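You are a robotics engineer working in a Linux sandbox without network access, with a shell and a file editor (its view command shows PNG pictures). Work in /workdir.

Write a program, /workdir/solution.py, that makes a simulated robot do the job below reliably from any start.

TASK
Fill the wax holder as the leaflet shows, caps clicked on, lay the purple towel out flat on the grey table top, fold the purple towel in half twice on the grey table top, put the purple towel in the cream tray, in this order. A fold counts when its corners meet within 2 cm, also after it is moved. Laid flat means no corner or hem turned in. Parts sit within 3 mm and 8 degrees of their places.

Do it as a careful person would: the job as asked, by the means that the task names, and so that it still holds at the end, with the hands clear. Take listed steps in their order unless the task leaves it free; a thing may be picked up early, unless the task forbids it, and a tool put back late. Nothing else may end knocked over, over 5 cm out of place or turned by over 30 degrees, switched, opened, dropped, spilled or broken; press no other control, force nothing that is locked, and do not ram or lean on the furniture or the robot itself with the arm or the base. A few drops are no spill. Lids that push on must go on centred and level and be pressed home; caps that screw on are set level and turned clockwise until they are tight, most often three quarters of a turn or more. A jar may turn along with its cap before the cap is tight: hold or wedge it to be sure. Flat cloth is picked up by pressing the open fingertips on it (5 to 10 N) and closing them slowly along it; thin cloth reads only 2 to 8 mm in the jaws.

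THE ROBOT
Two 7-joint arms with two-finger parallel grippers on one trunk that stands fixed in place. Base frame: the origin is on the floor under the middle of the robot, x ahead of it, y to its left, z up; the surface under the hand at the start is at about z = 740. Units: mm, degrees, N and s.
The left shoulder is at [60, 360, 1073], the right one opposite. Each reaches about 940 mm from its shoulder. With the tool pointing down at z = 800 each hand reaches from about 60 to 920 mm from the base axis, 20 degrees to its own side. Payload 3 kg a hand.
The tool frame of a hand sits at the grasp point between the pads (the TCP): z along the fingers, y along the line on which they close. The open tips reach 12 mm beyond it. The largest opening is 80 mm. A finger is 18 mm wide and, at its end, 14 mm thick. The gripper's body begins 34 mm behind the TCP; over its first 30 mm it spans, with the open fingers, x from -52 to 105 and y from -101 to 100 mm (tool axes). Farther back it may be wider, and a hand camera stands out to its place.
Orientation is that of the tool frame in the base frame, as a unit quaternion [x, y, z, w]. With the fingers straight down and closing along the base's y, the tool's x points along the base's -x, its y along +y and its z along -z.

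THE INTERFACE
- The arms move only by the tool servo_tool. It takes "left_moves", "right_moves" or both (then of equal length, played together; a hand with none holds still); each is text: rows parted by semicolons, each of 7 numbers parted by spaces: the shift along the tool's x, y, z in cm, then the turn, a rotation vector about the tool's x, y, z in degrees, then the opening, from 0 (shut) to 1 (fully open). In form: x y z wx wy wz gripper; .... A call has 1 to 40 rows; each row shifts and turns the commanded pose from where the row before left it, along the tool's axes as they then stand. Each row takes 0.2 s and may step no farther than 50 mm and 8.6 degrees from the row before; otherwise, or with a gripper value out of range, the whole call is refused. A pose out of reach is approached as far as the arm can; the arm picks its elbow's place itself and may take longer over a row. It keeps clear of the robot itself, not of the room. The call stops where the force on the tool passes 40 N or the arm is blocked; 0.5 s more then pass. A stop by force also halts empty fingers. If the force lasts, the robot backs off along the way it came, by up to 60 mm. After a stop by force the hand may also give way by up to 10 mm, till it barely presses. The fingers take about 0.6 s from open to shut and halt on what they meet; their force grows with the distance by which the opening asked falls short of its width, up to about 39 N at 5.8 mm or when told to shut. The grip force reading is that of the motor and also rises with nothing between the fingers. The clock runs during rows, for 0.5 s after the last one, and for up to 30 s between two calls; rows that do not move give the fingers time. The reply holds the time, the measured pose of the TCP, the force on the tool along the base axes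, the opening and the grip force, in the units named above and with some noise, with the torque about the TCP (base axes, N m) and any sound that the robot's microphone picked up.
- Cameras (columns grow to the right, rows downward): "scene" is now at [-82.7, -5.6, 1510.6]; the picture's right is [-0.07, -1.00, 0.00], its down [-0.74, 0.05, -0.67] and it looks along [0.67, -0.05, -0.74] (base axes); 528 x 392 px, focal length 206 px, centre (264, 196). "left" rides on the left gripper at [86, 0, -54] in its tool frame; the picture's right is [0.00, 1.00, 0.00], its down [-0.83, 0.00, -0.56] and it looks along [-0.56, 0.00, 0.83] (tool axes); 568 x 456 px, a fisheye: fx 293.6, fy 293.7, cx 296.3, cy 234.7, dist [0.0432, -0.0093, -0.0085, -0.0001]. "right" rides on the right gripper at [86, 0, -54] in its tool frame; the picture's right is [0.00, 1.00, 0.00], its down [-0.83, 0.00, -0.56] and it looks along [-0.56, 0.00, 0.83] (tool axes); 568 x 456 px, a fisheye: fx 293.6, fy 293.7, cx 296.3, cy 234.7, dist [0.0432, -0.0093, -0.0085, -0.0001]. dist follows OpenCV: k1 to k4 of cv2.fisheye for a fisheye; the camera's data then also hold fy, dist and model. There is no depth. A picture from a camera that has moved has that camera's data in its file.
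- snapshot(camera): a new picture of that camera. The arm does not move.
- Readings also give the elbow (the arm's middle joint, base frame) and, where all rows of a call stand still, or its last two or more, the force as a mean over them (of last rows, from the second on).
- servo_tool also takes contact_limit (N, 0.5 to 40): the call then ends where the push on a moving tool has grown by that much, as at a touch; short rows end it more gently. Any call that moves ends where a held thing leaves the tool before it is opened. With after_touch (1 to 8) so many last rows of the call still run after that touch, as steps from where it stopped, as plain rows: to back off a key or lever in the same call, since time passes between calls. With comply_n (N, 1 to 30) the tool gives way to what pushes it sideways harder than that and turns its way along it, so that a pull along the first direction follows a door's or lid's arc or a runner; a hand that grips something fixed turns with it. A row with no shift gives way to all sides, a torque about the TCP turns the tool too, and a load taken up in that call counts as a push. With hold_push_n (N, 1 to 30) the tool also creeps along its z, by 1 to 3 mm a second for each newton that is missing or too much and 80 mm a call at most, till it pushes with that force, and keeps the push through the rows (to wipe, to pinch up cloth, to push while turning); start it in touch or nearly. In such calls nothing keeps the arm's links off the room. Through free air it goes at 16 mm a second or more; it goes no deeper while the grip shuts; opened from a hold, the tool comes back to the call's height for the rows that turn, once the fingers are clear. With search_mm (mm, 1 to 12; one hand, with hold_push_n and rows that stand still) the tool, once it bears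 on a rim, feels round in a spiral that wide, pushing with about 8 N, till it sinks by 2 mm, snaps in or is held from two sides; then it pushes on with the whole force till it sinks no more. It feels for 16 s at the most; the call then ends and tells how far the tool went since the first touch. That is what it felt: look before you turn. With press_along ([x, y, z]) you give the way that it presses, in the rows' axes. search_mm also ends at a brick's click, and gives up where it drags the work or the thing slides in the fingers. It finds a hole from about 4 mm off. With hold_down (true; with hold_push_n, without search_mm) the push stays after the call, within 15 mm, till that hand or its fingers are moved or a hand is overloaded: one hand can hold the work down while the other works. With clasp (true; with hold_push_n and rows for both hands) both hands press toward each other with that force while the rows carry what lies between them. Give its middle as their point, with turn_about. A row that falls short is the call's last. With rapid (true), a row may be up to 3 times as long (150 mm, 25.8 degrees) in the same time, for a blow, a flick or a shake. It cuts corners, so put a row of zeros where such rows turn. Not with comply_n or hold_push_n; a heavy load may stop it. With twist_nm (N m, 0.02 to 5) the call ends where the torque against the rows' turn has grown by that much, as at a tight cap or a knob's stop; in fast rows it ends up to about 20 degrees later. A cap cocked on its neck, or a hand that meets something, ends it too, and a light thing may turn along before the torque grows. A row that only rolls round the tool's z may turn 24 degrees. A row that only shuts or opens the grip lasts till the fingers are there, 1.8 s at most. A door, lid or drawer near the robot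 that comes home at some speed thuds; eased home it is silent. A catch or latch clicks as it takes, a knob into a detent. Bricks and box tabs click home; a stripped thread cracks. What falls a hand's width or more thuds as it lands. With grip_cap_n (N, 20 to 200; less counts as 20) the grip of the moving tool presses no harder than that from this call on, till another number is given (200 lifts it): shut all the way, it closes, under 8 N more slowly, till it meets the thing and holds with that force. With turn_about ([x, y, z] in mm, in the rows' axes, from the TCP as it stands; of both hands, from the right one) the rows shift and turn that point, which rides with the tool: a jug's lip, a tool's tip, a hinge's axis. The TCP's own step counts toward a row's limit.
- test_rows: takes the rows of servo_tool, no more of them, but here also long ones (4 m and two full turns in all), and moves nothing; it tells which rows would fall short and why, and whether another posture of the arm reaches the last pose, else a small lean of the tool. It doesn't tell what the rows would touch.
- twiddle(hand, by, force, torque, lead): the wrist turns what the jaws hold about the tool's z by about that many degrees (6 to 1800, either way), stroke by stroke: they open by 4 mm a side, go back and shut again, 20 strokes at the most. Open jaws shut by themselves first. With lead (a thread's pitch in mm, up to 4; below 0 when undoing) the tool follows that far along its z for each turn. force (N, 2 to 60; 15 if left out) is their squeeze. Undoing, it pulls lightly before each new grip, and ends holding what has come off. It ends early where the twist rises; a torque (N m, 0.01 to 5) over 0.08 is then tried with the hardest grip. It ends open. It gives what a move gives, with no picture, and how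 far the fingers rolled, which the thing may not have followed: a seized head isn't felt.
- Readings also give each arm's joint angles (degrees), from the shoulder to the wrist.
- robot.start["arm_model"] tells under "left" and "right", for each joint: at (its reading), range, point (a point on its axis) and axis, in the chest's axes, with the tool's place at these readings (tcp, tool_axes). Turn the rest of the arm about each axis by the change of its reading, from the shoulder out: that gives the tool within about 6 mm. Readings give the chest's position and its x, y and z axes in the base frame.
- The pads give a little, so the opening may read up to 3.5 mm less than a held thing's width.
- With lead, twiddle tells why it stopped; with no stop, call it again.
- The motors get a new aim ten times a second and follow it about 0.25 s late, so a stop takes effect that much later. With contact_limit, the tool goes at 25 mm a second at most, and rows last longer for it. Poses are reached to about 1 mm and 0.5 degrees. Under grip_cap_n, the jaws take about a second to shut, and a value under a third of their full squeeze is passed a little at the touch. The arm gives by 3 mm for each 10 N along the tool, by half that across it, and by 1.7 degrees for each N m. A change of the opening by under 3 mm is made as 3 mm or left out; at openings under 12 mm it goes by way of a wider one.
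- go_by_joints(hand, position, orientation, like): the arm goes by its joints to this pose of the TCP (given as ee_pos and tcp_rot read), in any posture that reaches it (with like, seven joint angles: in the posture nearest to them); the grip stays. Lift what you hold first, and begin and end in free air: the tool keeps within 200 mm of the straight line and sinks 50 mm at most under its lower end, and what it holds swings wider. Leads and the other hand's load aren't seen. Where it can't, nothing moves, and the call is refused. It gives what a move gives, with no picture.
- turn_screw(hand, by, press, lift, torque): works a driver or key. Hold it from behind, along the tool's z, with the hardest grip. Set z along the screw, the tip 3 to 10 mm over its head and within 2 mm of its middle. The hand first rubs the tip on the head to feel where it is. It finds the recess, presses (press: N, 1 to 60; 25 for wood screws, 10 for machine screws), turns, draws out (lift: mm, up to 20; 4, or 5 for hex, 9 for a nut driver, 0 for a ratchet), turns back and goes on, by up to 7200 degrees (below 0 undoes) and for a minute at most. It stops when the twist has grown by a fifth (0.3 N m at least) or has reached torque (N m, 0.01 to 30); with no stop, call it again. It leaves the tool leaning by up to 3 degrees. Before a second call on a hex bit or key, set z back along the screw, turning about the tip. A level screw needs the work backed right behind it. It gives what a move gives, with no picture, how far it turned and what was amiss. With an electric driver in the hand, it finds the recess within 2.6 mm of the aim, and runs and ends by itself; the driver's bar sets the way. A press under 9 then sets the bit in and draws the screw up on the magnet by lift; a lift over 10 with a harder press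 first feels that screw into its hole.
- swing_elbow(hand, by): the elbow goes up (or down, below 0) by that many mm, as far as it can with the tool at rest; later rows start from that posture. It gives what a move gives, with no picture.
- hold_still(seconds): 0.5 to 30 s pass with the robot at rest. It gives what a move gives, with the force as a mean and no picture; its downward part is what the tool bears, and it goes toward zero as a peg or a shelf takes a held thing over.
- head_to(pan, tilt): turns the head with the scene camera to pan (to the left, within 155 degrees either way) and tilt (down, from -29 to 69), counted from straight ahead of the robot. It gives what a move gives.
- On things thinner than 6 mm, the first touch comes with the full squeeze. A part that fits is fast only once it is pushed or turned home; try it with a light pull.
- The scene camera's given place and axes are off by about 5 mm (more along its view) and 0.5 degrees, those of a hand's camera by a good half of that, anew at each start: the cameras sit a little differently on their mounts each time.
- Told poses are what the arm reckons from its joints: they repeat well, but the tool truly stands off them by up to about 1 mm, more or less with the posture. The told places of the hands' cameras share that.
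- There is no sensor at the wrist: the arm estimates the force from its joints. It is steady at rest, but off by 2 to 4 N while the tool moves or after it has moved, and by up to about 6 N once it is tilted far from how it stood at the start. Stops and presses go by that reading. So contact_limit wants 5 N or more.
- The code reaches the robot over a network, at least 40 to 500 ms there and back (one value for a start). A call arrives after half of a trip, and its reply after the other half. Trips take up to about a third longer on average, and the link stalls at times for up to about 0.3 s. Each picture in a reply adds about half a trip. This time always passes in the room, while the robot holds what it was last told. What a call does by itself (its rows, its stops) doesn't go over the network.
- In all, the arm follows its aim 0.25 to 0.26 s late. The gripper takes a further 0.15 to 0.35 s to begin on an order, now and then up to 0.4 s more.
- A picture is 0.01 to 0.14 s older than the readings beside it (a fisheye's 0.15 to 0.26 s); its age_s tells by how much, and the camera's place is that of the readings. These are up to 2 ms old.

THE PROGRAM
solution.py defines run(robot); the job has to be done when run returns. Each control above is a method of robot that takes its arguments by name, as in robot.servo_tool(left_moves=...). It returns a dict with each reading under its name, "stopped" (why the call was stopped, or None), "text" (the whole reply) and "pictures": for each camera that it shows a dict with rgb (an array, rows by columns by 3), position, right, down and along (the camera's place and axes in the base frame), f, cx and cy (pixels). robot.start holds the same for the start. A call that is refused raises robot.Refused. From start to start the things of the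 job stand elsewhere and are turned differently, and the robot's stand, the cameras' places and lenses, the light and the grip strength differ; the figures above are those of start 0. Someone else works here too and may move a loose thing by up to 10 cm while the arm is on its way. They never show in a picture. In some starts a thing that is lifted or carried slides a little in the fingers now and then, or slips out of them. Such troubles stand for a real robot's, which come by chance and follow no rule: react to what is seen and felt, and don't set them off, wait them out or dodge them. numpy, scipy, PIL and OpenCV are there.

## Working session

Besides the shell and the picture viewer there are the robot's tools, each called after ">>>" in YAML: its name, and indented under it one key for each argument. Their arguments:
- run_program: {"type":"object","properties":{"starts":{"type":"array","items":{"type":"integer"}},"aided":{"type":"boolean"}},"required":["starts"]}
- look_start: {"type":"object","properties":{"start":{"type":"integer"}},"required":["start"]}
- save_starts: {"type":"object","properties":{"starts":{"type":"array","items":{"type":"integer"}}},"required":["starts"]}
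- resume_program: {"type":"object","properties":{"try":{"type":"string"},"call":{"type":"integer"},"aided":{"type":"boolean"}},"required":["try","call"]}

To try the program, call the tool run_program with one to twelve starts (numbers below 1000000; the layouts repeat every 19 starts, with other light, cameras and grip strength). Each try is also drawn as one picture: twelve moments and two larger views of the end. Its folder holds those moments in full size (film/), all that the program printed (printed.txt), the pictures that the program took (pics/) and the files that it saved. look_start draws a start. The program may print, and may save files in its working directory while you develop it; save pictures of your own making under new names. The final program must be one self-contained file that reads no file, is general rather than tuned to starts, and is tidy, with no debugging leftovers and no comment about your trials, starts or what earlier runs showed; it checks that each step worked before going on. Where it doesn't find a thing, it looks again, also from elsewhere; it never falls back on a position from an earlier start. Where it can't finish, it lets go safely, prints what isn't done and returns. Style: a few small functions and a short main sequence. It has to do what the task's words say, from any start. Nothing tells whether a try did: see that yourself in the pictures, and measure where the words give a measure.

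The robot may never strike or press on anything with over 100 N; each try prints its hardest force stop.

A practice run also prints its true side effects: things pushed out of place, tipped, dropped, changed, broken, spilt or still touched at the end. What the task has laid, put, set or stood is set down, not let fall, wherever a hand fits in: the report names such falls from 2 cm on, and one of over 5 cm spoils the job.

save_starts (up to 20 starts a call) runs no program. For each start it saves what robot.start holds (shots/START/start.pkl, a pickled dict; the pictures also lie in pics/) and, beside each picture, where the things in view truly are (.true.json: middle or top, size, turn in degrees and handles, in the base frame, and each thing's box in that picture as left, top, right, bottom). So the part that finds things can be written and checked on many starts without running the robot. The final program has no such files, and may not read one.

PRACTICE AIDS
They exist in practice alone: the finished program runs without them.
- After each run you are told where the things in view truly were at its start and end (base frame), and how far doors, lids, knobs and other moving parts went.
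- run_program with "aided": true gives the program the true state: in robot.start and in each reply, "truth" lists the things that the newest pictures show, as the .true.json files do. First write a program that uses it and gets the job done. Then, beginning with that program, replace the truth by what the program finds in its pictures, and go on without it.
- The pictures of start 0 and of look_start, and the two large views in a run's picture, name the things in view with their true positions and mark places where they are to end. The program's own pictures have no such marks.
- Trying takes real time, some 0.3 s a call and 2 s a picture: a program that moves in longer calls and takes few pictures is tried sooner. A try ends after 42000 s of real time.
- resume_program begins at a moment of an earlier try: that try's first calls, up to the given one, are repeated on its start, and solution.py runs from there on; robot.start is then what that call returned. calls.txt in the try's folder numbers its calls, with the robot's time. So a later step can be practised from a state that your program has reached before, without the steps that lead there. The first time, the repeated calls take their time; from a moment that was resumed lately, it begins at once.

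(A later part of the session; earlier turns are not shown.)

```bash
cd /workdir && cat src/d_plan.py; sed -n 620,735p runs/080_start240/log.txt | cut -c1-220
```

```text
# ---------------------------------------------------------------- planning

# An unfit grip serves only to bring a part to a better place on the table.
Grip = namedtuple("Grip", "cost tool width unfit")


def corners_of(boxes):
    return np.array([corner for low, high in boxes for corner in product(*zip(low, high))])


def gap(boxes, points):
    """The least distance from the boxes to the points."""
    points = points[(points ** 2).sum(1) < 260 ** 2]
    outside = np.maximum(boxes[:, None, 0] - points, points - boxes[:, None, 1]).clip(0)
    return np.sqrt((outside ** 2).sum(-1).min(initial=1e4))


def ranked(options):
    return sorted((option for option in options if np.isfinite(option[0])), key=lambda option: option[0])


def strain(hand, tool):
    """How awkward a pose of the tool is for the arm; infinite where it is out of reach."""
    wrist, out = wrist_of(hand, tool), unit(at(tool.pos - SHOULDER[hand], 0))
    roll = lean_and_yaw(hand, tool.pos, tool.rot)[1] - heading(out) + 45 * SIDE[hand]
    cramped = max(0, 255 - np.linalg.norm(wrist[:2]))
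    if wrist @ out < 170 or not LEAST_REACH < np.linalg.norm(wrist) < 716 or abs(roll) > 158:
        return np.inf
    stretched = max(0, np.linalg.norm(wrist) - 680)
    return stretched + cramped ** 2 / 40 + max(0, abs(roll) + cramped - 120) / 2 + abs(roll) / 50


@lru_cache
def ways_to_hold(kind):
    """Grips in a part's own frame, from its top and, for a cap, from its open end too."""
    found = []
    for side, height, tilt in product((0,) if kind.round else (0, 90), kind.grips, range(-180, 180, 5)):
        if abs(tilt) <= 65 or kind.hollow and abs(tilt) >= 120:
            outline = [solid for solid in kind.solids if solid.foot < height - 8][-1].outline
            width = np.ptp(outline[:, int(side == 0)])
            tool = Pose((height if abs(tilt) < 90 else kind.height - height) * UP, facing(side, tilt))
            skin = tool.inv().apply(kind.skin)
            if gap(BODY, skin) > 2.5 and gap(fingers(width + 2), skin) > 0.3:
                found.append(Grip(abs(wrap(tilt, 180)) + 1.5 * (height - kind.grips[0]), tool, width, side > 0))
    return found


class Space:
    """The room that a hand has among obstacles, which are given as points."""

    def __init__(self, hand, obstacles):
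        self.hand, self.obstacles, self.nearest = hand, obstacles, cKDTree(obstacles)

    def cost(self, tool, opening):
        """The cost of a pose of the hand; infinite where it can't be there."""
        cost = strain(self.hand, tool)
        if np.isinf(cost) or tool.apply(corners_of(fingers(opening)))[:, 2].min() < TABLE + 1:
            return np.inf
        room = min(tool.apply(corners_of(BODY))[:, 2].min() - TABLE,
                   gap(np.concatenate([BODY, fingers(opening)]), tool.inv().apply(self.obstacles)),
                   self.nearest.query(SHOULDER[self.hand] + wrist_of(self.hand, tool))[0] - WRIST_RADIUS)
        return np.inf if room < 3 else cost + 60 * np.exp(-room / 8)

    def grips(self, kind, pose):
        """For each way to hold a part, the easiest pose of the tool that takes it where it is."""
        turned = [pose * standing(0, 0, spin, 0) for spin in kind.spins]
        if kind.round and lying(pose):
            turned = [one for one in turned if abs(one.rot.apply([0, 1, 0])[2]) < 0.05]
        for grip in ways_to_hold(kind):
            options = []
            for tool in (one * grip.tool for one in turned):
                if tool.tilt() < 119 or abs(tool.rot.apply([0, 1, 0])[2]) > 0.05:
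                    continue
                lift = max(0, TABLE + 2.5 - tool.apply(corners_of(fingers(grip.width)))[:, 2].min(),
                           TABLE + 5 - tool.apply(corners_of(BODY))[:, 2].min())
                if lift < (5 if pose.tilt() < 45 else 9):
                    cost = grip.cost + self.cost(tool.raised(lift), grip.width + 14) + 2 * lift
                    options.append(grip._replace(cost=cost, tool=tool.raised(lift)))
            yield from ranked(options)[:1]

    def seatings(self, kind, held, width, seat):
        """Poses of the tool that put a held part on its seat, the easiest first."""
        tools = [seat * standing(0, 0, spin, 0) * held.inv() for spin in kind.spins]
        return ranked((self.cost(tool, width + 8), tool) for tool in tools if tool.tilt() > 110)

    def set_downs(self, kind, held, width, spots):
        """Poses of the tool that stand a held part on the table, or lay it down if it is held upside down."""
        rest = kind.rests[int(held.tilt() < 90)]
        turns = [rest.rot * about("z", spin) * held.rot.inv() for spin in kind.spins]
        level = min(turns, key=lambda rot: 3 * abs(rot.apply([0, 1, 0])[2]) + rot.apply(UP)[2])
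        if abs(level.apply([0, 1, 0])[2]) > 0.15:
            return []
        tilt = np.degrees(np.arctan2(-level.apply([1, 0, 0])[2], -level.apply(UP)[2]))
        depth, _, height = np.ptp((facing(0, tilt) * held.rot).apply(kind.skin), axis=0)
        settles = 0.6 * heading([height, depth]) * (height < 30)  # from this lean a low cap settles level by itself
        options = []
        for spot, yaw, lean in product(spots, range(0, 360, 45), {0, settles / 2, settles}):
            tool = Pose(0 * UP, facing(yaw, tilt - lean * np.sign(tilt)))
            points = (tool * held).apply(kind.skin)
            tool = Pose(at(spot - points.mean(0)[:2], TABLE - points[:, 2].min()), tool.rot)
            options.append((self.cost(tool, width + 20) + lean + abs(tilt) / 2, tool))
        return ranked(options)

    def eased(self, tool):
        """The pose shifted toward or away from the shoulder, to where the arm turns the hand freely."""
        out = (tool.pos - SHOULDER[self.hand]) * [1, 1, 0]
        reach = np.linalg.norm(out)
        return Pose(tool.pos + out * (np.clip(reach, 400, 620) / reach - 1), tool.rot)

    def route(self, start, end, load=None):
        """Ways from one pose to another: up, across above all parts and clear of the obstacles, and down.

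        The load is given as points in the tool frame; it is allowed to hang lower than it was gripped.
        """
        boxes = np.array([*BODY, *fingers(80)] + ([] if load is None else [[load.min(0), load.max(0)]]))
        stops = [start, self.eased(start), self.eased(end), end]
        poses = path(self.hand, Way(*start), [Way(*stop) for stop in stops], 25, 12)
        hang = min(pose.rot.apply(corners_of(boxes))[:, 2].min() for pose in poses) - 25 * (load is not None)
        lowest = max(ABOVE_PARTS - hang, start.pos[2], end.pos[2])
        for height in np.arange(lowest, max(lowest + 1, 1250), 15):
            frames = (Pose(at(pose.pos, height), pose.rot) for pose in poses)
            if all(gap(boxes, frame.inv().apply(self.obstacles)) > 10 for frame in frames):
                break
        return [Way(at(stop.pos, height), stop.rot) for stop in stops] + [Way(*end)]
366 hold_still {'seconds': 0.5} t840.5 []
367 snapshot {'camera': 'left'} tNone 
   # look d094
   # fit rim -> [620.8,427.3,751.5] y-135 t90 d[0.0,0.0,0.0] sc 0.00 n34
   # best_hand 0.0s (np.float64(6.110281607245254), 'left')
368 test_rows {} tNone ['every row is in reach']
   # choose_grip 1.1s cartridge cap c73 [632.1,416.0,757.4] y135 t150 side 1
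369 servo_tool {} | l n13 [632.7,416.0,794.0] F[-1.1,-0.8,1.8] w58.0/0.0 j[-5,40,6,102,-27,64,-27] t846.4 []
370 hold_still {'seconds': 0.5} t847.8 []
371 snapshot {'camera': 'left'} tNone 
   # look d095
   # fit cartridge cap -> [639.8,408.4,751.5] y-135 t90 d[0.6,-0.5,0.0] sc 0.92 n36
372 servo_tool {'contact_limit': 8} | l n3 [632.6,415.6,757.1] F[-0.2,-1.5,0.6] w58.0/0.0 j[-5,45,5,100,-28,61,-26] t851.0 []
373 servo_tool {} | l n1 [632.6,415.6,757.3] F[-0.2,-1.5,0.5] w44.0/40.7 j[-5,44,5,100,-28,61,-26] t853.0 []
374 hold_still {'seconds': 0.5} t854.4 []
375 snapshot {'camera': 'left'} tNone 
   # look d096
   # fit cartridge cap -> [640.0,408.3,751.5] y-135 t90 d[0.3,-0.1,0.0] sc 0.98 n48
   # pick_up 10.3s 
   # best_hand 0.0s (np.float64(6.110281607245254), 'left')
376 test_rows {} tNone ['every row is in reach']
377 servo_tool {} | l n9 [621.8,425.9,937.0] F[-1.2,-3.7,0.0] w44.0/41.1 j[-6,24,6,105,-24,75,-34] t858.3 []
378 hold_still {'seconds': 0.5} t859.7 []
379 snapshot {'camera': 'left'} tNone 
   # look d097
   # slide_of 0.1s [0.0,0.0,-0.1]
380 servo_tool {} | l n9 [622.2,425.9,781.9] F[-1.3,-0.7,0.3] w44.0/41.1 j[-5,40,4,104,-28,61,-27] t863.2 []
381 servo_tool {'contact_limit': 6} | l n10 [622.8,426.2,757.2] F[0.0,-0.1,0.8] w44.0/40.9 j[-5,43,4,103,-28,59,-26] t866.3 ["stopped in row 10 (left hand): the force on the tool changed by as much as was asked; the comm
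382 servo_tool {} | l n1 [622.8,426.2,757.2] F[0.0,0.1,0.4] w64.0/0.1 j[-5,43,4,103,-28,59,-26] t867.8 []
383 servo_tool {} | l n4 [622.2,426.2,786.7] F[2.0,-1.1,-1.9] w64.0/0.1 j[-5,40,4,104,-27,62,-27] t869.5 []
384 servo_tool {} | l n4 [622.3,426.0,909.5] F[-0.2,-1.7,-2.6] w64.0/0.0 j[-5,26,6,105,-24,72,-32] t871.2 []
385 servo_tool {} | l n17 [539.4,329.3,1059.9] F[-1.7,1.2,-0.9] w80.0/0.1 j[-3,-2,6,120,1,77,3] t875.9 []
386 hold_still {'seconds': 0.5} t877.4 []
387 snapshot {'camera': 'left'} tNone 
   # look d098
388 servo_tool {} | l n10 [719.8,380.8,1058.8] F[-2.4,-0.6,-1.2] w80.0/0.0 j[-5,27,4,80,-2,82,-1] t880.9 []
389 hold_still {'seconds': 0.5} t882.3 []
390 snapshot {'camera': 'left'} tNone 
   # look d099
391 servo_tool {} | l n19 [680.4,199.6,1059.5] F[-2.8,0.2,-1.5] w80.0/0.1 j[4,20,17,93,-20,74,-63] t887.6 []
392 hold_still {'seconds': 0.5} t889.0 []
393 snapshot {'camera': 'left'} tNone 
   # look d100
394 servo_tool {} | l n17 [700.9,299.9,1060.9] F[-3.1,-0.8,-2.5] w80.0/0.0 j[-12,9,19,115,-14,38,-154] t894.0 []
395 hold_still {'seconds': 0.5} t895.4 []
396 snapshot {'camera': 'left'} tNone 
   # look d101
   # search 0.3s leaflet [808.4,14.0,740.0] y-1 t0 sc 0.81
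   # search 3.5s holder [448.3,164.5,740.0] y-1 t0 sc 0.67
   # search 0.6s cartridge cap [625.1,125.1,740.0] y-76 t0 sc 0.99
   # search 0.5s cartridge cap [610.7,438.1,751.5] y45 t90 sc 0.96
   # put_down 36.5s 
397 servo_tool {} | l n30 [593.0,454.3,814.8] F[-2.9,-1.5,-0.7] w80.0/0.0 j[-20,25,9,128,-8,28,-49] t908.1 []
398 hold_still {'seconds': 0.5} t909.5 []
399 snapshot {'camera': 'left'} tNone 
   # look d102
   # fit rim -> [610.7,438.1,751.5] y45 t90 d[0.0,0.0,0.0] sc 0.00 n34
400 servo_tool {} | l n25 [707.6,428.4,814.7] F[-1.5,-2.8,0.1] w80.0/0.0 j[1,38,-7,103,8,39,79] t916.1 []
401 hold_still {'seconds': 0.5} t917.5 []
402 snapshot {'camera': 'left'} tNone 
   # look d103
   # fit rim -> [629.1,419.9,751.5] y45 t90 d[-0.1,0.1,0.0] sc 0.02 n34
   # best_hand 0.0s (np.float64(6.109806442965655), 'left')
403 test_rows {} tNone ['every row is in reach']
   # choose_grip 1.1s cartridge cap c73 [622.1,426.8,757.4] y135 t150 side 1
404 servo_tool {} | l n30 [621.8,426.8,793.1] F[-1.3,-1.0,-0.6] w58.0/0.1 j[-4,39,4,104,-27,62,-27] t926.0 []
405 hold_still {'seconds': 0.5} t927.4 []
406 snapshot {'camera': 'left'} tNone 
   # look d104
   # fit cartridge cap -> [629.8,419.2,751.5] y45 t90 d[0.6,-0.7,0.0] sc 0.90 n36
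407 servo_tool {'contact_limit': 8} | l n3 [623.2,425.4,756.9] F[-0.4,-1.5,-1.7] w58.0/0.1 j[-4,43,3,103,-28,59,-26] t930.6 []
408 servo_tool {} | l n1 [623.1,425.4,756.8] F[-0.4,-1.4,-1.6] w44.0/41.3 j[-4,43,3,103,-28,59,-26] t932.6 []
409 hold_still {'seconds': 0.5} t934.0 []
410 snapshot {'camera': 'left'} tNone 
   # look d105
   # fit cartridge cap -> [629.8,419.0,751.5] y45 t90 d[0.2,0.0,0.0] sc 0.99 n48
   # pick_up 11.6s 
   # best_hand 0.0s (np.float64(6.109806442965655), 'left')
411 test_rows {} tNone ['every row is in reach']
412 servo_tool {} | l n9 [623.0,425.5,937.4] F[-0.2,-0.1,0.7] w44.0/40.7 j[-4,24,5,104,-24,75,-34] t937.9 []
413 hold_still {'seconds': 0.5} t939.3 []
414 snapshot {'camera': 'left'} tNone 
   # look d106
   # slide_of 0.1s [-0.0,-0.0,-0.3]
415 servo_tool {} | l n9 [623.2,424.8,782.2] F[-0.8,-1.2,0.4] w44.0/41.4 j[-4,40,3,104,-27,61,-28] t942.7 []
416 servo_tool {'contact_limit': 6} | l n11 [622.2,425.3,756.4] F[-1.1,0.8,0.5] w44.0/40.8 j[-4,43,3,103,-27,59,-27] t945.8 ["stopped in row 11 (left hand): the force on the tool changed by as much as was asked; the comm
417 servo_tool {} | l n1 [622.2,425.3,756.4] F[-1.1,0.8,0.5] w64.0/0.0 j[-4,43,3,103,-27,59,-27] t947.3 []
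418 servo_tool {} | l n4 [622.6,425.3,786.6] F[-0.6,-2.2,-1.0] w64.0/0.0 j[-4,40,3,104,-26,61,-28] t949.0 []
419 servo_tool {} | l n4 [622.3,426.5,909.0] F[-0.8,-3.1,-2.0] w64.0/0.1 j[-4,26,4,105,-24,72,-33] t950.7 []
420 servo_tool {} | l n17 [540.5,329.5,1060.0] F[0.0,-0.3,-2.6] w80.0/0.1 j[-2,-2,5,120,1,77,3] t955.5 []
421 hold_still {'seconds': 0.5} t956.8 []
422 snapshot {'camera': 'left'} tNone 
   # look d107
423 servo_tool {} | l n10 [719.7,380.4,1059.5] F[-1.4,-1.5,-0.1] w80.0/0.2 j[-4,27,3,80,-1,82,-1] t960.4 []
424 hold_still {'seconds': 0.5} t961.8 []
425 snapshot {'camera': 'left'} tNone 
   # look d108
426 servo_tool {} | l n19 [679.7,200.6,1060.0] F[-1.9,-0.6,-1.1] w80.0/0.0 j[5,20,16,93,-20,74,-63] t967.1 []
427 hold_still {'seconds': 0.5} t968.5 []
428 snapshot {'camera': 'left'} tNone 
   # look d109
429 servo_tool {} | l n17 [701.1,299.1,1060.8] F[0.1,-0.8,-0.5] w80.0/0.0 j[-11,9,18,115,-13,38,-155] t973.4 []
430 hold_still {'seconds': 0.5} t974.8 []
431 snapshot {'camera': 'left'} tNone 
   # look d110
   # search 0.3s leaflet [808.6,13.8,740.0] y-1 t0 sc 0.80
   # search 3.2s holder [448.4,164.2,740.0] y-1 t0 sc 0.67
   # search 0.6s cartridge cap [625.2,124.8,740.0] y-76 t0 sc 0.98
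   # search 0.5s cartridge cap [610.0,437.7,751.5] y45 t90 sc 0.97
   # put_down 34.1s 
432 servo_tool {} | l n30 [594.4,454.8,814.5] F[-2.4,-1.3,-0.4] w80.0/0.1 j[-18,25,8,128,-6,27,-51] t987.3 []
433 hold_still {'seconds': 0.5} t988.7 []
434 snapshot {'camera': 'left'} tNone 
   # look d111
   # fit rim -> [610.0,437.7,751.5] y45 t90 d[0.0,0.0,0.0] sc 0.00 n34
435 servo_tool {} | l n25 [706.1,427.4,815.4] F[-1.0,-0.9,-0.9] w80.0/0.1 j[2,38,-9,104,8,38,79] t995.3 []
```

```bash
cd /workdir && sed -n 395,470p runs/080_start240/log.txt | cut -c1-260; cat runs/080_start240/printed.txt | head -30; ls runs/080_start240 | head -20
```

```text
230 snapshot {'camera': 'left'} tNone 
   # look d058
   # fit talc cap -> [446.1,297.8,740.0] y6 t0 d[0.3,-0.3,0.0] sc 0.95 n74
231 servo_tool {'contact_limit': 8} | l n2 [445.9,297.5,755.2] F[-3.0,-1.5,0.2] w57.8/0.0 j[18,21,-9,154,-12,7,-62] t531.6 []
232 servo_tool {} | l n1 [445.8,297.5,755.2] F[-3.1,-1.5,0.2] w43.2/41.1 j[18,21,-9,154,-12,7,-62] t533.7 []
233 hold_still {'seconds': 0.5} t535.1 []
234 snapshot {'camera': 'left'} tNone 
   # look d059
   # fit talc cap -> [445.8,297.4,740.2] y6 t0 d[0.0,-0.3,0.2] sc 0.90 n72
   # pick_up 11.7s 
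   # best_hand 0.3s (np.float64(22.13388621652983), 'left')
235 test_rows {} tNone ['every row is in reach']
236 servo_tool {} | l n13 [484.1,138.1,927.3] F[-1.6,-0.1,-1.3] w43.2/41.4 j[25,3,3,138,-4,44,-30] t540.1 []
237 hold_still {'seconds': 0.5} t541.5 []
238 snapshot {'camera': 'left'} tNone 
   # look d060
   # slide_of 0.1s [-0.0,0.1,0.5]
   # fit holder -> [447.8,165.4,740.0] y-1 t0 d[0.1,0.3,0.0] sc 0.80 n196
   # fit talc shaker -> [483.2,138.9,746.0] y-1 t0 d[-0.3,-0.1,0.0] sc 0.50 n71
239 servo_tool {} | l n6 [484.0,139.0,848.2] F[-1.4,-2.3,-0.3] w43.2/41.6 j[28,13,0,139,-5,32,-28] t544.5 []
240 hold_still {'seconds': 0.5} t545.9 []
241 snapshot {'camera': 'left'} tNone 
   # look d061
   # fit holder -> [447.5,165.0,740.0] y-1 t0 d[-0.2,-0.4,0.0] sc 0.81 n160
   # fit talc shaker -> [483.1,138.5,746.0] y-1 t0 d[-0.1,-0.1,0.0] sc 0.32 n40
242 servo_tool {} | l n1 [482.5,138.1,846.2] F[0.2,0.0,0.8] w43.2/41.1 j[28,13,0,139,-5,32,-28] t547.8 []
243 servo_tool {'contact_limit': 9} | l n6 [484.1,137.7,832.5] F[-1.1,-2.1,2.4] w43.2/40.9 j[28,16,0,139,-5,30,-28] t550.1 ["stopped in row 6 (left hand): the force on the tool changed by as much as was asked; the commanded pose now lies on the row's line, as 
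   # lower_in 9.6s 
244 servo_tool {'hold_push_n': 26, 'press_along': [-0.08430526292621338, -0.0017567764952108808, 0.9964384257841966]} | l n8 [485.0,136.6,831.1] F[-6.2,-0.7,25.8] w43.2/40.9 j[28,16,0,138,-5,30,-28] t552.6 ['heard: snap']
   # press 3.8s True
245 servo_tool {} | l n1 [484.8,136.8,831.4] F[-0.1,-0.6,-1.1] w52.2/0.0 j[28,16,0,138,-5,30,-28] t555.0 []
246 servo_tool {} | l n4 [483.6,138.2,849.6] F[1.0,0.2,0.1] w52.2/0.2 j[27,13,0,139,-4,32,-29] t556.7 []
247 servo_tool {} | l n2 [483.5,138.5,909.9] F[0.7,-1.4,-1.9] w52.2/0.0 j[27,5,1,138,-4,41,-30] t558.0 []
248 hold_still {'seconds': 0.5} t559.4 []
249 snapshot {'camera': 'left'} tNone 
   # look d062
   # fit talc cap -> [483.8,137.9,816.7] y-1 t0 d[0.6,-0.7,0.7] sc 0.75 n74
   # on_its_seat 0.0s True
   # put_down 27.9s 
   # best_hand 0.1s (np.float64(6.109041622916337), 'left')
250 test_rows {} tNone ['every row is in reach']
   # choose_grip 1.0s cartridge cap c17 [808.9,297.5,756.0] y76 t170 side 1
251 servo_tool {} | l n18 [809.8,298.0,796.9] F[-1.7,-1.3,0.0] w58.2/0.1 j[2,59,0,68,12,56,-108] t565.6 []
252 hold_still {'seconds': 0.5} t567.0 []
253 snapshot {'camera': 'left'} tNone 
   # look d063
   # fit cartridge cap -> [809.1,296.6,740.0] y-14 t0 d[0.2,-1.0,0.0] sc 0.97 n34
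254 servo_tool {'contact_limit': 8} | l n3 [808.8,296.4,756.3] F[-1.4,-0.3,2.9] w58.2/0.0 j[2,64,1,65,11,54,-108] t570.4 []
255 servo_tool {} | l n1 [808.7,296.4,756.1] F[-1.4,-0.2,2.6] w44.0/40.9 j[2,64,1,65,11,54,-108] t572.5 []
256 hold_still {'seconds': 0.5} t573.9 []
257 snapshot {'camera': 'left'} tNone 
   # look d064
   # fit cartridge cap -> [808.8,296.3,740.6] y-14 t0 d[0.1,-0.4,0.6] sc 0.67 n48
   # pick_up 11.5s 
   # best_hand 0.0s (np.float64(6.109041622916337), 'left')
258 test_rows {} tNone ['every row is in reach']
259 servo_tool {} | l n20 [646.4,378.3,929.1] F[1.2,-1.6,-0.7] w34.0/0.1 j[2,16,-6,120,15,42,-83] t578.9 ['heard: thud', 'stopped in row 16 (left hand): the held thing left the tool; the commanded pose is now the measured one']
   # put_down RAISED Surprise('the hand did not arrive')
260 servo_tool {} | l n19 [539.9,329.4,1060.2] F[-0.6,-0.5,1.4] w0.0/32.2 j[7,-2,-4,120,0,77,3] t583.6 []
261 hold_still {'seconds': 3} t587.5 []
262 servo_tool {} | l n5 [540.0,330.4,1059.9] F[-0.5,-1.3,0.1] w80.0/0.1 j[7,-2,-4,120,1,77,3] t590.0 []
263 hold_still {'seconds': 0.5} t591.5 []
264 snapshot {'camera': 'left'} tNone 
   # look d065
265 servo_tool {} | l n10 [719.7,380.3,1059.4] F[-2.1,-1.1,-2.0] w80.0/0.1 j[3,27,-6,80,2,82,-3] t595.0 []
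266 hold_still {'seconds': 0.5} t596.4 []
267 snapshot {'camera': 'left'} tNone 
   # look d066
268 servo_tool {} | l n19 [680.0,199.5,1059.3] F[-1.3,-1.9,-1.0] w80.0/0.1 j[12,20,8,93,-18,73,-65] t601.8 []
269 hold_still {'seconds': 0.5} t603.2 []
270 snapshot {'camera': 'left'} tNone 
   # look d067
271 servo_tool {} | l n17 [700.0,300.5,1059.8] F[-0.9,0.7,-0.4] w80.0/0.1 j[-3,8,10,116,-11,37,-156] t608.2 []
272 hold_still {'seconds': 0.5} t609.5 []
273 snapshot {'camera': 'left'} tNone 
   # look d068
looking again: the part slipped out
looking again: the pink cartridge had to be moved
looking again: the pink cartridge had to be moved
looking again: the hand did not arrive
looking again: the part slipped out
looking again: the part slipped out
the cartridge cap is not in its place; not done: fill the wax holder; lay out and fold the towel and put it in the tray
END own [[436,-130,743],[536,-70,744],[603,44,754],[366,-45,743]] gaps [117,241,132,110,172,253]
calls.txt
d001.pkl
d002.pkl
d003.pkl
d004.pkl
d005.pkl
d006.pkl
d007.pkl
d008.pkl
d009.pkl
d010.pkl
d011.pkl
d012.pkl
d013.pkl
d014.pkl
d015.pkl
d016.pkl
d017.pkl
d018.pkl
d019.pkl
```

```bash
cd /workdir && grep -n "choose_grip\|RAISED\|search .*cartridge cap\|fit rim" runs/080_start240/log.txt | cut -c1-200 | head -70; sed -n 470,560p runs/080_start240/log.txt | grep -v "hold_still\|snapshot\|# look" | cut -c1-250
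```

```text
37:   # search 1.5s cartridge cap [625.2,125.0,740.0] y-76 t0 sc 0.98
38:   # search 1.3s cartridge cap [809.3,297.5,740.0] y-14 t0 sc 0.97
72:   # choose_grip 4.9s yellow cartridge c1 [566.0,313.5,833.0] y-176 t180 side 0
112:   # choose_grip 1.3s pink cartridge c0 [760.1,365.6,833.0] y147 t180 side 0
129:   # put_down RAISED Surprise('the part slipped out')
167:   # search 1.0s cartridge cap [624.9,124.8,740.0] y-76 t0 sc 0.96
168:   # search 0.8s cartridge cap [809.0,297.3,740.0] y-14 t0 sc 0.93
176:   # choose_grip RAISED Surprise('the pink cartridge had to be moved')
177:   # pick_up RAISED Surprise('the pink cartridge had to be moved')
215:   # search 1.0s cartridge cap [625.0,124.9,740.0] y-76 t0 sc 0.97
216:   # search 0.8s cartridge cap [809.1,297.4,740.0] y-14 t0 sc 0.94
226:   # choose_grip RAISED Surprise('the pink cartridge had to be moved')
227:   # pick_up RAISED Surprise('the pink cartridge had to be moved')
265:   # search 1.0s cartridge cap [624.8,124.9,740.0] y-76 t0 sc 0.96
266:   # search 0.8s cartridge cap [808.9,297.5,740.0] y-14 t0 sc 0.93
270:   # choose_grip 6.1s pink cartridge c74 [748.9,455.2,761.7] y148 t155 side 0
312:   # choose_grip 10.4s talc shaker c36 [691.2,276.8,800.0] y6 t150 side 0
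352:   # choose_grip 2.3s oil bottle c5 [638.6,441.3,832.0] y143 t175 side 0
392:   # choose_grip 2.2s talc cap c12 [445.8,298.1,755.2] y96 t175 side 0
436:   # choose_grip 1.0s cartridge cap c17 [808.9,297.5,756.0] y76 t170 side 1
452:   # put_down RAISED Surprise('the hand did not arrive')
489:   # search 1.5s cartridge cap [624.9,124.9,740.0] y-76 t0 sc 0.96
490:   # search 0.9s cartridge cap [678.3,450.2,751.5] y99 t90 sc 0.95
495:   # fit rim -> [679.4,450.1,751.5] y99 t90 d[1.1,-0.0,0.0] sc 0.37 n34
500:   # fit rim -> [703.9,454.4,751.5] y99 t90 d[-0.1,-0.0,0.0] sc 0.00 n34
503:   # choose_grip 1.5s cartridge cap c83 [688.2,451.8,757.4] y9 t150 side 1
520:   # put_down RAISED Surprise('the part slipped out')
555:   # search 0.8s cartridge cap [624.9,124.9,740.0] y-76 t0 sc 0.97
556:   # search 1.0s cartridge cap [861.2,-404.8,740.0] y29 t0 sc 0.27
564:   # fit rim -> [635.0,517.4,766.0] y81 t180 d[0.5,-0.6,0.0] sc 0.97 n34
567:   # choose_grip 2.1s cartridge cap c19 [634.5,518.0,756.4] y171 t165 side 1
572:   # fit rim -> [635.5,517.3,766.0] y80 t180 d[1.1,-0.7,0.0] sc 0.91 n34
610:   # search 0.6s cartridge cap [625.2,124.8,740.0] y-76 t0 sc 0.99
611:   # search 0.5s cartridge cap [639.1,408.9,751.5] y-135 t90 sc 0.96
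618:   # fit rim -> [639.0,409.0,751.5] y-135 t90 d[-0.1,0.1,0.0] sc 0.02 n34
623:   # fit rim -> [620.8,427.3,751.5] y-135 t90 d[0.0,0.0,0.0] sc 0.00 n34
626:   # choose_grip 1.1s cartridge cap c73 [632.1,416.0,757.4] y135 t150 side 1
669:   # search 0.6s cartridge cap [625.1,125.1,740.0] y-76 t0 sc 0.99
670:   # search 0.5s cartridge cap [610.7,438.1,751.5] y45 t90 sc 0.96
676:   # fit rim -> [610.7,438.1,751.5] y45 t90 d[0.0,0.0,0.0] sc 0.00 n34
681:   # fit rim -> [629.1,419.9,751.5] y45 t90 d[-0.1,0.1,0.0] sc 0.02 n34
684:   # choose_grip 1.1s cartridge cap c73 [622.1,426.8,757.4] y135 t150 side 1
727:   # search 0.6s cartridge cap [625.2,124.8,740.0] y-76 t0 sc 0.98
728:   # search 0.5s cartridge cap [610.0,437.7,751.5] y45 t90 sc 0.97
734:   # fit rim -> [610.0,437.7,751.5] y45 t90 d[0.0,0.0,0.0] sc 0.00 n34
739:   # fit rim -> [628.3,419.5,751.5] y45 t90 d[-0.2,0.2,0.0] sc 0.03 n34
742:   # choose_grip 1.1s cartridge cap c73 [621.3,426.4,757.4] y135 t150 side 1
785:   # search 0.6s cartridge cap [625.1,124.7,740.0] y-76 t0 sc 0.98
786:   # search 0.5s cartridge cap [629.0,418.9,751.5] y-135 t90 sc 0.98
793:   # fit rim -> [628.9,418.9,751.5] y-135 t90 d[-0.1,0.1,0.0] sc 0.02 n34
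798:   # fit rim -> [610.6,437.3,751.5] y-135 t90 d[0.0,0.0,0.0] sc 0.00 n34
801:   # choose_grip 1.1s cartridge cap c73 [621.9,425.9,757.4] y135 t150 side 1
844:   # search 0.6s cartridge cap [625.1,125.0,740.0] y-76 t0 sc 0.99
845:   # search 0.5s cartridge cap [610.3,437.1,751.5] y45 t90 sc 0.97
851:   # fit rim -> [610.3,437.1,751.5] y45 t90 d[0.0,0.0,0.0] sc 0.00 n34
856:   # fit rim -> [628.7,418.9,751.5] y45 t90 d[-0.1,0.1,0.0] sc 0.02 n34
859:   # choose_grip 1.1s cartridge cap c73 [621.7,425.8,757.4] y135 t150 side 1
902:   # search 0.5s cartridge cap [625.0,124.8,740.0] y-76 t0 sc 0.98
903:   # search 0.4s cartridge cap [610.3,437.3,751.5] y45 t90 sc 0.98
909:   # fit rim -> [610.3,437.3,751.5] y45 t90 d[-0.0,-0.0,0.0] sc 0.00 n34
914:   # fit rim -> [628.6,419.0,751.5] y45 t90 d[-0.1,0.1,0.0] sc 0.02 n34
917:   # choose_grip 1.1s cartridge cap c73 [621.7,426.0,757.4] y135 t150 side 1
960:   # search 0.6s cartridge cap [625.2,124.8,740.0] y-76 t0 sc 0.98
961:   # search 0.5s cartridge cap [610.3,438.0,751.5] y45 t90 sc 0.97
967:   # fit rim -> [610.3,438.0,751.5] y45 t90 d[0.0,0.0,0.0] sc 0.00 n34
972:   # fit rim -> [628.5,419.6,751.5] y45 t90 d[-0.1,0.1,0.0] sc 0.01 n34
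975:   # choose_grip 1.1s cartridge cap c73 [621.5,426.7,757.4] y135 t150 side 1
1018:   # search 0.6s cartridge cap [625.3,124.8,740.0] y-76 t0 sc 0.98
1019:   # search 0.4s cartridge cap [631.8,416.6,751.5] y-135 t90 sc 0.97
1026:   # fit rim -> [631.5,416.8,751.5] y-135 t90 d[-0.3,0.3,0.0] sc 0.05 n34
274 servo_tool {} | l n17 [560.6,520.0,1060.9] F[0.3,-0.6,-0.8] w80.0/0.1 j[-14,-5,0,127,-18,55,-94] t614.5 []
277 servo_tool {} | l n16 [501.4,119.4,1060.0] F[-0.8,-0.6,-0.7] w80.0/0.1 j[5,2,24,115,-1,78,0] t620.6 []
280 servo_tool {} | l n10 [640.1,-20.3,1060.3] F[-1.0,0.3,-0.9] w80.0/0.0 j[18,37,23,67,-12,88,9] t625.6 []
283 servo_tool {} | l n15 [799.5,149.5,1060.5] F[-0.7,-0.7,-0.4] w80.0/0.1 j[9,49,14,46,-11,86,0] t631.6 []
   # search 0.5s leaflet [808.2,13.5,740.0] y-1 t0 sc 0.76
   # search 6.0s holder [448.1,164.3,740.0] y-1 t0 sc 0.67
   # search 1.5s cartridge cap [624.9,124.9,740.0] y-76 t0 sc 0.96
   # search 0.9s cartridge cap [678.3,450.2,751.5] y99 t90 sc 0.95
286 servo_tool {} | l n21 [639.1,381.1,814.1] F[-1.5,-0.2,-0.3] w80.0/0.0 j[-12,29,9,120,-8,31,-32] t647.7 []
   # fit rim -> [679.4,450.1,751.5] y99 t90 d[1.1,-0.0,0.0] sc 0.37 n34
289 servo_tool {} | l n22 [762.9,401.9,815.1] F[-0.8,-1.3,-0.6] w80.0/0.0 j[-20,48,20,88,-20,48,-118] t655.1 []
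   # fit rim -> [703.9,454.4,751.5] y99 t90 d[-0.1,-0.0,0.0] sc 0.00 n34
   # best_hand 0.0s (np.float64(6.109028543719601), 'left')
292 test_rows {} tNone ['every row is in reach']
   # choose_grip 1.5s cartridge cap c83 [688.2,451.8,757.4] y9 t150 side 1
293 servo_tool {} | l n21 [687.5,451.1,793.3] F[-1.7,0.0,-0.7] w58.0/0.0 j[-3,40,-14,118,-53,-13,-128] t663.5 []
   # fit cartridge cap -> [678.1,449.6,751.5] y100 t90 d[-0.2,-0.6,0.0] sc 0.77 n36
296 servo_tool {'contact_limit': 8} | l n3 [687.4,451.1,757.7] F[-0.5,0.6,0.9] w58.0/0.0 j[1,46,-18,116,-50,-16,-126] t668.0 []
297 servo_tool {} | l n1 [687.3,450.9,757.7] F[-0.9,0.3,0.9] w44.0/40.6 j[1,46,-18,116,-50,-16,-126] t670.2 []
   # fit cartridge cap -> [678.2,449.4,751.6] y100 t90 d[0.1,0.0,0.1] sc 0.91 n48
   # pick_up 11.2s 
   # best_hand 0.0s (np.float64(6.109028543719601), 'left')
300 test_rows {} tNone ['every row is in reach']
301 servo_tool {} | l n31 [645.7,436.6,938.3] F[-1.6,-1.2,-0.9] w0.0/31.9 j[-23,17,18,119,-27,46,-88] t677.8 ['heard: thud', 'stopped in row 20 (left hand): the held thing left the tool; the commanded pose is now the measured one']
   # put_down RAISED Surprise('the part slipped out')
303 servo_tool {} | l n23 [540.3,329.7,1059.6] F[-0.1,-0.4,-0.3] w79.7/0.0 j[-17,-2,21,120,1,77,2] t688.0 []
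306 servo_tool {} | l n10 [719.7,380.6,1059.5] F[-2.0,-0.1,0.3] w79.7/0.1 j[-16,29,19,80,-9,83,4] t693.0 []
309 servo_tool {} | l n19 [680.0,200.5,1059.6] F[-1.1,-1.7,-0.6] w79.7/0.1 j[-8,22,32,93,-26,76,-60] t699.8 []
312 servo_tool {} | l n17 [700.1,300.3,1060.4] F[-1.4,0.3,-0.5] w79.7/0.1 j[-32,11,40,115,-20,38,-150] t706.1 []
315 servo_tool {} | l n17 [560.0,519.8,1060.2] F[0.9,-0.8,-0.3] w79.7/0.1 j[-43,-6,29,127,-14,54,-97] t712.5 []
318 servo_tool {} | l n16 [501.4,119.9,1059.1] F[0.9,-0.2,-0.8] w79.7/0.1 j[-26,3,56,116,-3,78,1] t718.6 []
321 servo_tool {} | l n10 [640.0,-20.5,1059.2] F[-2.9,-1.9,-0.1] w79.7/0.1 j[4,44,47,66,-28,92,17] t723.5 []
324 servo_tool {} | l n15 [800.6,149.1,1060.2] F[-1.0,0.0,-2.1] w79.7/0.2 j[-1,54,39,45,-31,89,5] t729.8 []
   # search 0.5s leaflet [808.2,13.7,740.0] y-1 t0 sc 0.74
   # search 6.2s holder [448.1,164.4,740.0] y-1 t0 sc 0.68
   # search 0.8s cartridge cap [624.9,124.9,740.0] y-76 t0 sc 0.97
   # search 1.0s cartridge cap [861.2,-404.8,740.0] y29 t0 sc 0.27
   # search 0.5s rim [634.5,518.0,766.0] y81 t180 sc 0.83
327 servo_tool {} | l n19 [479.7,519.5,1059.5] F[-1.1,-0.5,-1.2] w79.7/0.0 j[-57,-20,34,138,13,59,-31] t746.2 []
328 go_by_joints {'hand': 'left', 'position': [479.7, 519.5, 1059.5], 'like': [0, 0, 0, 130, 0, 55, 0], 'orientation': [0.0019999860001469983, 0.9999930000734992, 0.0009999930000734992, 0.0029999790002204975]} t748.6 []
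329 servo_tool {} | l n21 [683.4,448.5,814.7] F[-0.2,-0.8,-1.0] w79.7/0.1 j[-2,40,-2,98,-19,54,-46] t753.7 []
```

```bash
cd /workdir && cat dev/b.sh dev/tw.py dev/x5.py dev/x9.py dev/x11.py; cat dev/dry.py
```

```text
cd /workdir; cat src/a_core.py src/b_things.py src/c_vision.py src/d_plan.py src/e_*.py src/f_*.py src/g_*.py dev/hook.py dev/truthy.py dev/run1.py "$@" 2>/dev/null > solution.py; python3 -c "import solution"
def own(rig=None):
    t = [t for t in SPY[0].truth if 'towel' in t['name']]
    return (np.array(t[0]['own_corners']), t[0].get('lies_open')) if t else (None, None)
def ri(a): return str(np.round(np.asarray(a, float)).astype(int).tolist()).replace(' ', '')
_ov = overlook
def overlook(bench, height=4):
    o = _ov(bench, height); c = corners_in(o); t, op = own()
    s = 'OVER d%03d seen %s sides %s area %.3f' % (SPY[0].k, ri(c), ri(sides_of(c)), cv2.contourArea(o.astype(np.float32)) / 409 / 296)
    if t is not None: s += ' own %s open %s' % (ri(t), op)
    if t is not None: s += ' gaps %s' % ri([np.linalg.norm((t[i] - t[j])[:2]) for i in range(4) for j in range(i)])
    LOG(s)
    if LOUD: print(s)
    return o
_hp = hem_poses
def hem_poses(corners, *a):
    t, op = own(); s = '  hem %s own %s' % (ri(corners), None if t is None else ri(t)); LOG(s); return _hp(corners, *a)
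trace('choose_corners', lambda a, r: [(h, '%.0f' % t.doubt, ri(t.point), ri(heading(t.outward)), m) for h, t, m in r])
trace('lies_flat', lambda a, r: r)
for n in ('pinch', 'hang', 'take_corners', 'towel_place', 'draw_nearer'): trace(n, lambda a, r: r)
def resumed(robot, folder=None):
    import glob
    folder = folder or sorted(glob.glob('../*_start%d/state.pkl' % start_no()))[0].split('/')[1]
    SPY.append(Spy(robot)); rig = Rig(SPY[0]); bench = Bench(rig)
    st = pickle.load(open('../%s/state.pkl' % folder, 'rb'))
    P = lambda p: None if p is None else Pose(p[0], Rotation.from_quat(p[1]))
    bench.corner = np.array([st[0], 600.]) if np.ndim(st[0]) == 0 else st[0]
    bench.holder, bench.leaflet, bench.tray = map(P, st[1:4]); rig.mount.update(st[4])
    for p in bench.parts: p.placed = p.snapped = True
    bench.towel = np.array([bench.corner[0] + 190, bench.tray.pos[1] + 340])
    bench.place = towel_place(bench)
    return bench

_rel = release
def release(bench, hands, *a):
    if PICS:
        for h in hands: bench.rig.look(h)
    rig = bench.rig; LOG('REL d%03d %s' % (SPY[0].k, [(ri(rig.pos(h)), rig.width(h)) for h in hands]))
    _rel(bench, hands, *a)
PICS = False

LOUD = False
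_carry = carry
def carry(bench, ways, **k):
    r = _carry(bench, ways, **k)
    if PICS == 2:
        for h in ways: bench.rig.look(h)
    return r
def dump(bench, name='state.pkl'):
    tp = lambda p: None if p is None else (p.pos, p.rot.as_quat())
    pickle.dump((bench.corner, tp(bench.holder), tp(bench.leaflet), tp(bench.tray), bench.rig.mount, SPY[0].n, SPY[0].k, bench.cloth), open(name, 'wb'))
def stage(name):
    f = globals()[name]
    def g(bench, *a):
        r = f(bench, *a); s = '== %s ok call %d t%.0f' % (name, SPY[0].n, bench.rig.now['time']); print(s); LOG(s); dump(bench); return r
    globals()[name] = g
for n in ('fill_holder', 'lay_flat', 'fold', 'spin', 'put_in_tray'): stage(n)
_run = run
def run(robot):
    SPY.append(Spy(robot)); _run(SPY[0])
    t, op = own()
    if t is not None: print('END own', ri(t), 'gaps', ri([np.linalg.norm((t[i] - t[j])[:2]) for i in range(4) for j in range(i)]))
def run(robot):
    bench = resumed(robot); bench.towel = np.array([565, 0.])
    try: put_in_tray(bench, fold(bench, overlook(bench, 10), SECOND_FOLD))
    except Surprise as e: print(repr(e))
def zs(tag, bench):
    bench.rig.look('left'); t = own()[0]; print(tag, stack(np.eye(2)), 'z', ri(t[ORDER, 2] - 740), 'd%03d' % SPY[0].k)
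def hem_poses(corners, ahead, offset, inset, z, lean):
    turn = about("z", heading(ahead))
    return {hand: Pose(at(corner, z) + turn.apply([offset[0], offset[1] - side * ins, 0]),
                       turn * about("y", -lean) * facing(-90 * side))
            for (hand, side), corner, ins in zip(SIDE.items(), corners, inset)}
def run(robot):
    global PICS; PICS = 2
    bench = resumed(robot); bench.towel = np.array([565 if start_no() == 171 else 435, 0.]); rig = bench.rig
    how = {77: SECOND_FOLD._replace(inset=(52, 24)), 78: SECOND_FOLD._replace(inset=(28, 28), inside=28, opening=72, short=82)}[run_no()]
    try: outline = fold(bench, overlook(bench, 10), how)
    except Surprise as e: print(repr(e)); return
    zs('after', bench); c = corners_in(outline); a = ahead_of(c); turn = about('z', heading(a)); rot = turn * facing(-90)
    P = lambda x, y, z: at(c[3], 752 + z) + turn.apply([x, y, 0])
    rig.move({'left': [Way(P(-70, -16, 50), rot, 0), Way(P(-60, -16, 26)), Way(P(-20, -16, 22)), Way(P(-20, -16, 12))], 'right': [Way(rig.pos('right') - 150 * ACROSS)] * 4}, step=12)
    rig.stay(['left'], rows=5, hold_push_n=8); print('pressed at', rig.pos('left'))
    rig.move({'left': [Way(P(-20, -16, 100))]}, step=10)
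    zs('press', bench)
class Fake:
    class Refused(Exception): pass
    def __init__(s):
        s.p = {h: Pose(np.array([480, 520. * d, 1060]), DOWN) for h, d in SIDE.items()}; s.w = {h: 80 for h in SIDE}; s.n = 0; s.start = s.r()
    def r(s):
        d = {'text': '', 'stopped': None}; s.n += 1
        for h in SIDE: d.update({h + '_ee_pos': s.p[h].pos.tolist(), h + '_tcp_rot': s.p[h].rot.as_quat().tolist(), h + '_grip_width': s.w[h], h + '_joint angles': [0] * 7, h + '_contact_force': [0] * 3})
        return d
    def servo_tool(s, **k):
        ns = set()
        for h in SIDE:
            if h + '_moves' in k:
                rows = k[h + '_moves'].split(';'); ns.add(len(rows)); assert len(rows) <= 40
                for row in rows:
                    v = np.array(row.split(), float); assert np.linalg.norm(v[:3]) <= 5 and np.linalg.norm(v[3:6]) <= 8.6, row
                    s.p[h] = s.p[h] * nudge(np.r_[v[:3] * 10, v[3:6]]); s.w[h] = max(v[6] * 80, 10)
        assert len(ns) == 1
        return s.r()
    def __getattr__(s, n): return lambda **k: s.r()
def rect(x, y, a, b):
    c = np.array([[x - a / 2, y + b / 2], [x - a / 2, y - b / 2], [x + a / 2, y - b / 2], [x + a / 2, y + b / 2]])
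    return np.concatenate([np.linspace(c[i], c[i - 3], int(np.linalg.norm(c[i] - c[i - 3])), endpoint=False) for i in range(4)])
S = {}
Rig.look = lambda s, h: None
def towel_outline(v, m, h): return S['o']
def bulk_at(v, t): return 0
def find_tray(b): b.use('right')
def after(name, f):
    g = globals()[name]
    def h(*a, **k): r = g(*a, **k); f(*a); return r
    globals()[name] = h
after('hang', lambda b, h: S.update(o=rect(b.place[0] + 205, b.place[1], 412, 296)))
def sw(b, starts, far, ahead, how, arc): S['o'] = rect(far[:, 0].mean() - how.size[1] / 2, far[:, 1].mean(), how.size[1], how.size[0])
after('swing_over', sw)
after('slide', lambda b, *a: S.update(o=rect(*b.towel, 298, 207)))
after('lay_in_tray', lambda b: S.update(o=rect(*b.towel, 149, 207)))
for folder in sys.argv[1:] or ['runs/079_start229', 'runs/074_start211']:
    b = state_of(folder); b.rig = Rig(Fake()); S['o'] = rect(b.corner[0] + 200, 0, 280, 200); b.cloth = np.array([[b.corner[0] + 200, 0, 750]])
    put_towel_away(b); leave(b); print('dry ok', b.rig.robot.n)
```

```bash
cd /workdir && cat dev/hook.py dev/t.sh dev/x7.py dev/zoom.py; for r in 229 242 234; do echo == $r; grep -v "^flat\|^ *$" runs/080_start$r/printed.txt | cut -c1-250 | tail -22; done
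```

```text
# ================================================================ dev hooks
import os, time, pickle
VERB = False
def run_no(): return int(os.getcwd().split('/')[-1].split('_')[0])
def start_no(): return int(os.getcwd().split('start')[-1].split('_')[0])
def r1(v): return str(np.round(np.asarray(v, float), 1).tolist()).replace(' ', '')
TRUTH = {}
class Spy:
    def __init__(s, robot): s.r = robot; s.start = robot.start; s.Refused = robot.Refused; s.n = 0; s.k = 0; s.note(robot.start); s.log = open('log.txt', 'w')
    def note(s, r):
        seen = {}; s.truth = r.get('truth') or []
        for t in r.get('truth', []) or []: seen.setdefault(t['name'], []).append(t)
        TRUTH.update(seen); s.seen = seen
    def __getattr__(s, name):
        f = getattr(s.r, name)
        def call(**kw):
            r = f(**kw); s.n += 1
            if name == 'snapshot': s.note(r)
            known = ('time', 'left_', 'right_', 'chest', 'head pan', 'left joints', 'right joints', 'stops so far')
            e = [l for l in r['text'].split('\n') if not l.startswith(known)]
            line = '%d %s %s' % (s.n, name, {k: v for k, v in kw.items() if not k.endswith('moves')})
            for h in ('left', 'right'):
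                if h + '_moves' in kw and h + '_ee_pos' in r:
                    line += ' | %s n%d %s F%s w%s/%s j%s' % (h[0], kw[h + '_moves'].count(';') + 1, r1(r[h + '_ee_pos']), r1(r[h + '_contact_force']), r[h + '_grip_width'], r[h + '_gripper_force'], str(np.round(r[h + '_joint angles']).astype(int).tolist()).replace(' ', ''))
            line += ' t%s %s' % (r.get('time'), e if name != 'snapshot' else '')
            s.log.write(line + '\n'); s.log.flush()
            if VERB: print(line)
            return r
        return call
def say(rig, *a):
    print(*a); rig.robot.log.write('   # ' + ' '.join(map(str, a)) + '\n')
cd /workdir; cat src/a_core.py src/b_things.py src/c_vision.py src/d_plan.py src/e_*.py src/f_*.py src/g_*.py dev/data.py dev/truthy.py ${1:-/tmp/m.py} 2>/dev/null > /tmp/t_$$.py; [ $# -gt 0 ] && shift; OMP_NUM_THREADS=1 OPENBLAS_NUM_THREADS=1 python3 /tmp/t_$$.py "$@"
def run(robot):
    bench = resumed(robot); bench.cloth = at(bench.towel, 750)[None]
    try: put_towel_away(bench)
    except (Failed, Surprise) as e: print(repr(e))
    leave(bench)
    t, op = own()
    if t is not None: print('END own', ri(t), 'gaps', ri([np.linalg.norm((t[i] - t[j])[:2]) for i in range(4) for j in range(i)]))
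# usage: run k... ; crops round the true corners (mean of those given by C=...)
import os
ims=[]; R=int(os.environ.get('R',130)); C=[int(c) for c in os.environ.get('C','0123')]
for k in sys.argv[1:]:
    if '_' in k: run=k; continue
    d=pickle.load(open('runs/%s/d%03d.pkl'%(run,int(k)),'rb')); v=views_of([d],d[6])[0]
    t=np.array([t for t in d[2] if 'towel' in t['name']][0]['own_corners'],float)
    P=v.project(t); p=P[C].mean(0); s=390/R
    im=cv2.getRectSubPix(v.rgb,(R,R),tuple(map(float,p)))
    im=cv2.resize((im*170/v.level).clip(0,255).astype(np.uint8),(390,390),interpolation=cv2.INTER_CUBIC)[::-1,::-1].copy()
    for q,z in zip(P,t[:,2]):
        c=tuple(np.round(194.5-(q-p)*s).astype(int).tolist()); cv2.circle(im,c,3,(255,255,0),1); cv2.putText(im,'%d'%(z-740),(c[0]+4,c[1]),0,.35,(255,255,0))
    cv2.putText(im,run[-3:]+' '+k+d[0][0],(2,14),0,.5,(255,0,0)); ims.append(im)
sheet(ims,cols=4)
== 229
== fill_holder ok call 204 t330
== lay_flat ok call 515 t958
 is_folded True [294,207,301,205] 0.499
F1 w[4.9, 4.6] | l L379 seen[4,0] end[-41,-43] moved[0,0] err[1,-15] | r L381 seen[1,1] end[-35,18] moved[5,1] err[6,-7]
== fold ok call 539 t990
== spin ok call 550 t1013
 is_folded True [200,145,210,157] 0.256
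F2 w[6.1, 12.1] pre far[6,6] near[15,-1] | L265 seen[-4,8] mid[-18,7] end[-70,-19] moved[0,0] | ib,it,ot [[-18,7],[-6,7],[-45,17]] max 48
== fold ok call 608 t1092
SCOOP True w 16.8 z 763.2 ib,it,ot [[-10,-11],[-3,-5],[-33,-23]] max 40
 is_folded True [154,209,146,196] 0.253
TRAY ib,it,ot [[-12,4],[-3,1],[-45,11]] max 46
== put_in_tray ok call 640 t1164
done
END own [[563,-273,752],[566,-264,755],[556,-306,761],[567,-261,747]] gaps [9,34,43,13,3,46]
== 242
== lay_flat ok call 371 t671
 is_folded True [296,203,300,209] 0.504
F1 w[4.5, 4.8] | l L380 seen[3,1] end[-42,-42] moved[0,0] err[6,-11] | r L380 seen[1,0] end[-34,19] moved[4,2] err[0,-8]
== fold ok call 395 t706
== spin ok call 406 t730
 is_folded False [209,169,225,166] 0.269
F2 w[6.7, 8.3] pre far[7,0] near[11,5] | L256 seen[11,1] mid[6,-1] end[-47,-30] moved[0,-7] | ib,it,ot [[0,-1],[93,-209],[-29,-125]] max 229
looking again: the fold's corners don't meet
== lay_flat ok call 514 t928
 is_folded True [288,199,296,199] 0.475
F1 w[4.9, 3.7] | l L379 seen[2,-2] end[-42,-47] moved[0,1] err[-2,-23] | r L380 seen[5,-2] end[-30,15] moved[6,1] err[11,-9]
== fold ok call 538 t966
== spin ok call 549 t990
 is_folded True [199,147,204,152] 0.249
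F2 w[6.0, 7.4] pre far[-5,-16] near[22,-5] | L258 seen[0,2] mid[0,-12] end[-64,-29] moved[1,0] | ib,it,ot [[-1,-12],[-14,-3],[-39,-3]] max 39
== fold ok call 590 t1047
SCOOP True w 15.5 z 762.1 ib,it,ot [[-2,-7],[-9,4],[-21,10]] max 25
 is_folded True [150,203,151,203] 0.252
TRAY ib,it,ot [[-6,-3],[-12,-4],[-27,-4]] max 27
== put_in_tray ok call 620 t1118
done
END own [[522,-288,764],[521,-267,747],[518,-261,752],[522,-273,758]] gaps [21,27,7,15,6,13]
== 234
looking again: the part slipped out
looking again: the talc shaker had to be moved
looking again: the part slipped out
looking again: the cartridge cap is not where it was
== fill_holder ok call 518 t1030
== lay_flat ok call 614 t1205
 is_folded True [294,200,302,203] 0.496
F1 w[4.5, 4.5] | l L379 seen[1,0] end[-48,-43] moved[0,0] err[-4,-15] | r L379 seen[2,0] end[-34,17] moved[3,1] err[1,-11]
== fold ok call 638 t1240
== spin ok call 649 t1264
 is_folded True [214,147,208,148] 0.255
F2 w[7.5, 9.5] pre far[9,2] near[14,-5] | L257 seen[10,2] mid[9,-2] end[-44,-32] moved[0,0] | ib,it,ot [[9,-1],[5,-16],[-2,-11]] max 17
== fold ok call 696 t1343
SCOOP True w 14.0 z 763.0 ib,it,ot [[-2,17],[9,1],[4,2]] max 19
 is_folded True [156,209,140,209] 0.253
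TRAY ib,it,ot [[6,6],[7,-16],[-1,-4]] max 22
== put_in_tray ok call 726 t1411
done
END own [[555,-354,747],[551,-353,766],[539,-361,758],[561,-360,751]] gaps [4,17,14,8,12,22]
```

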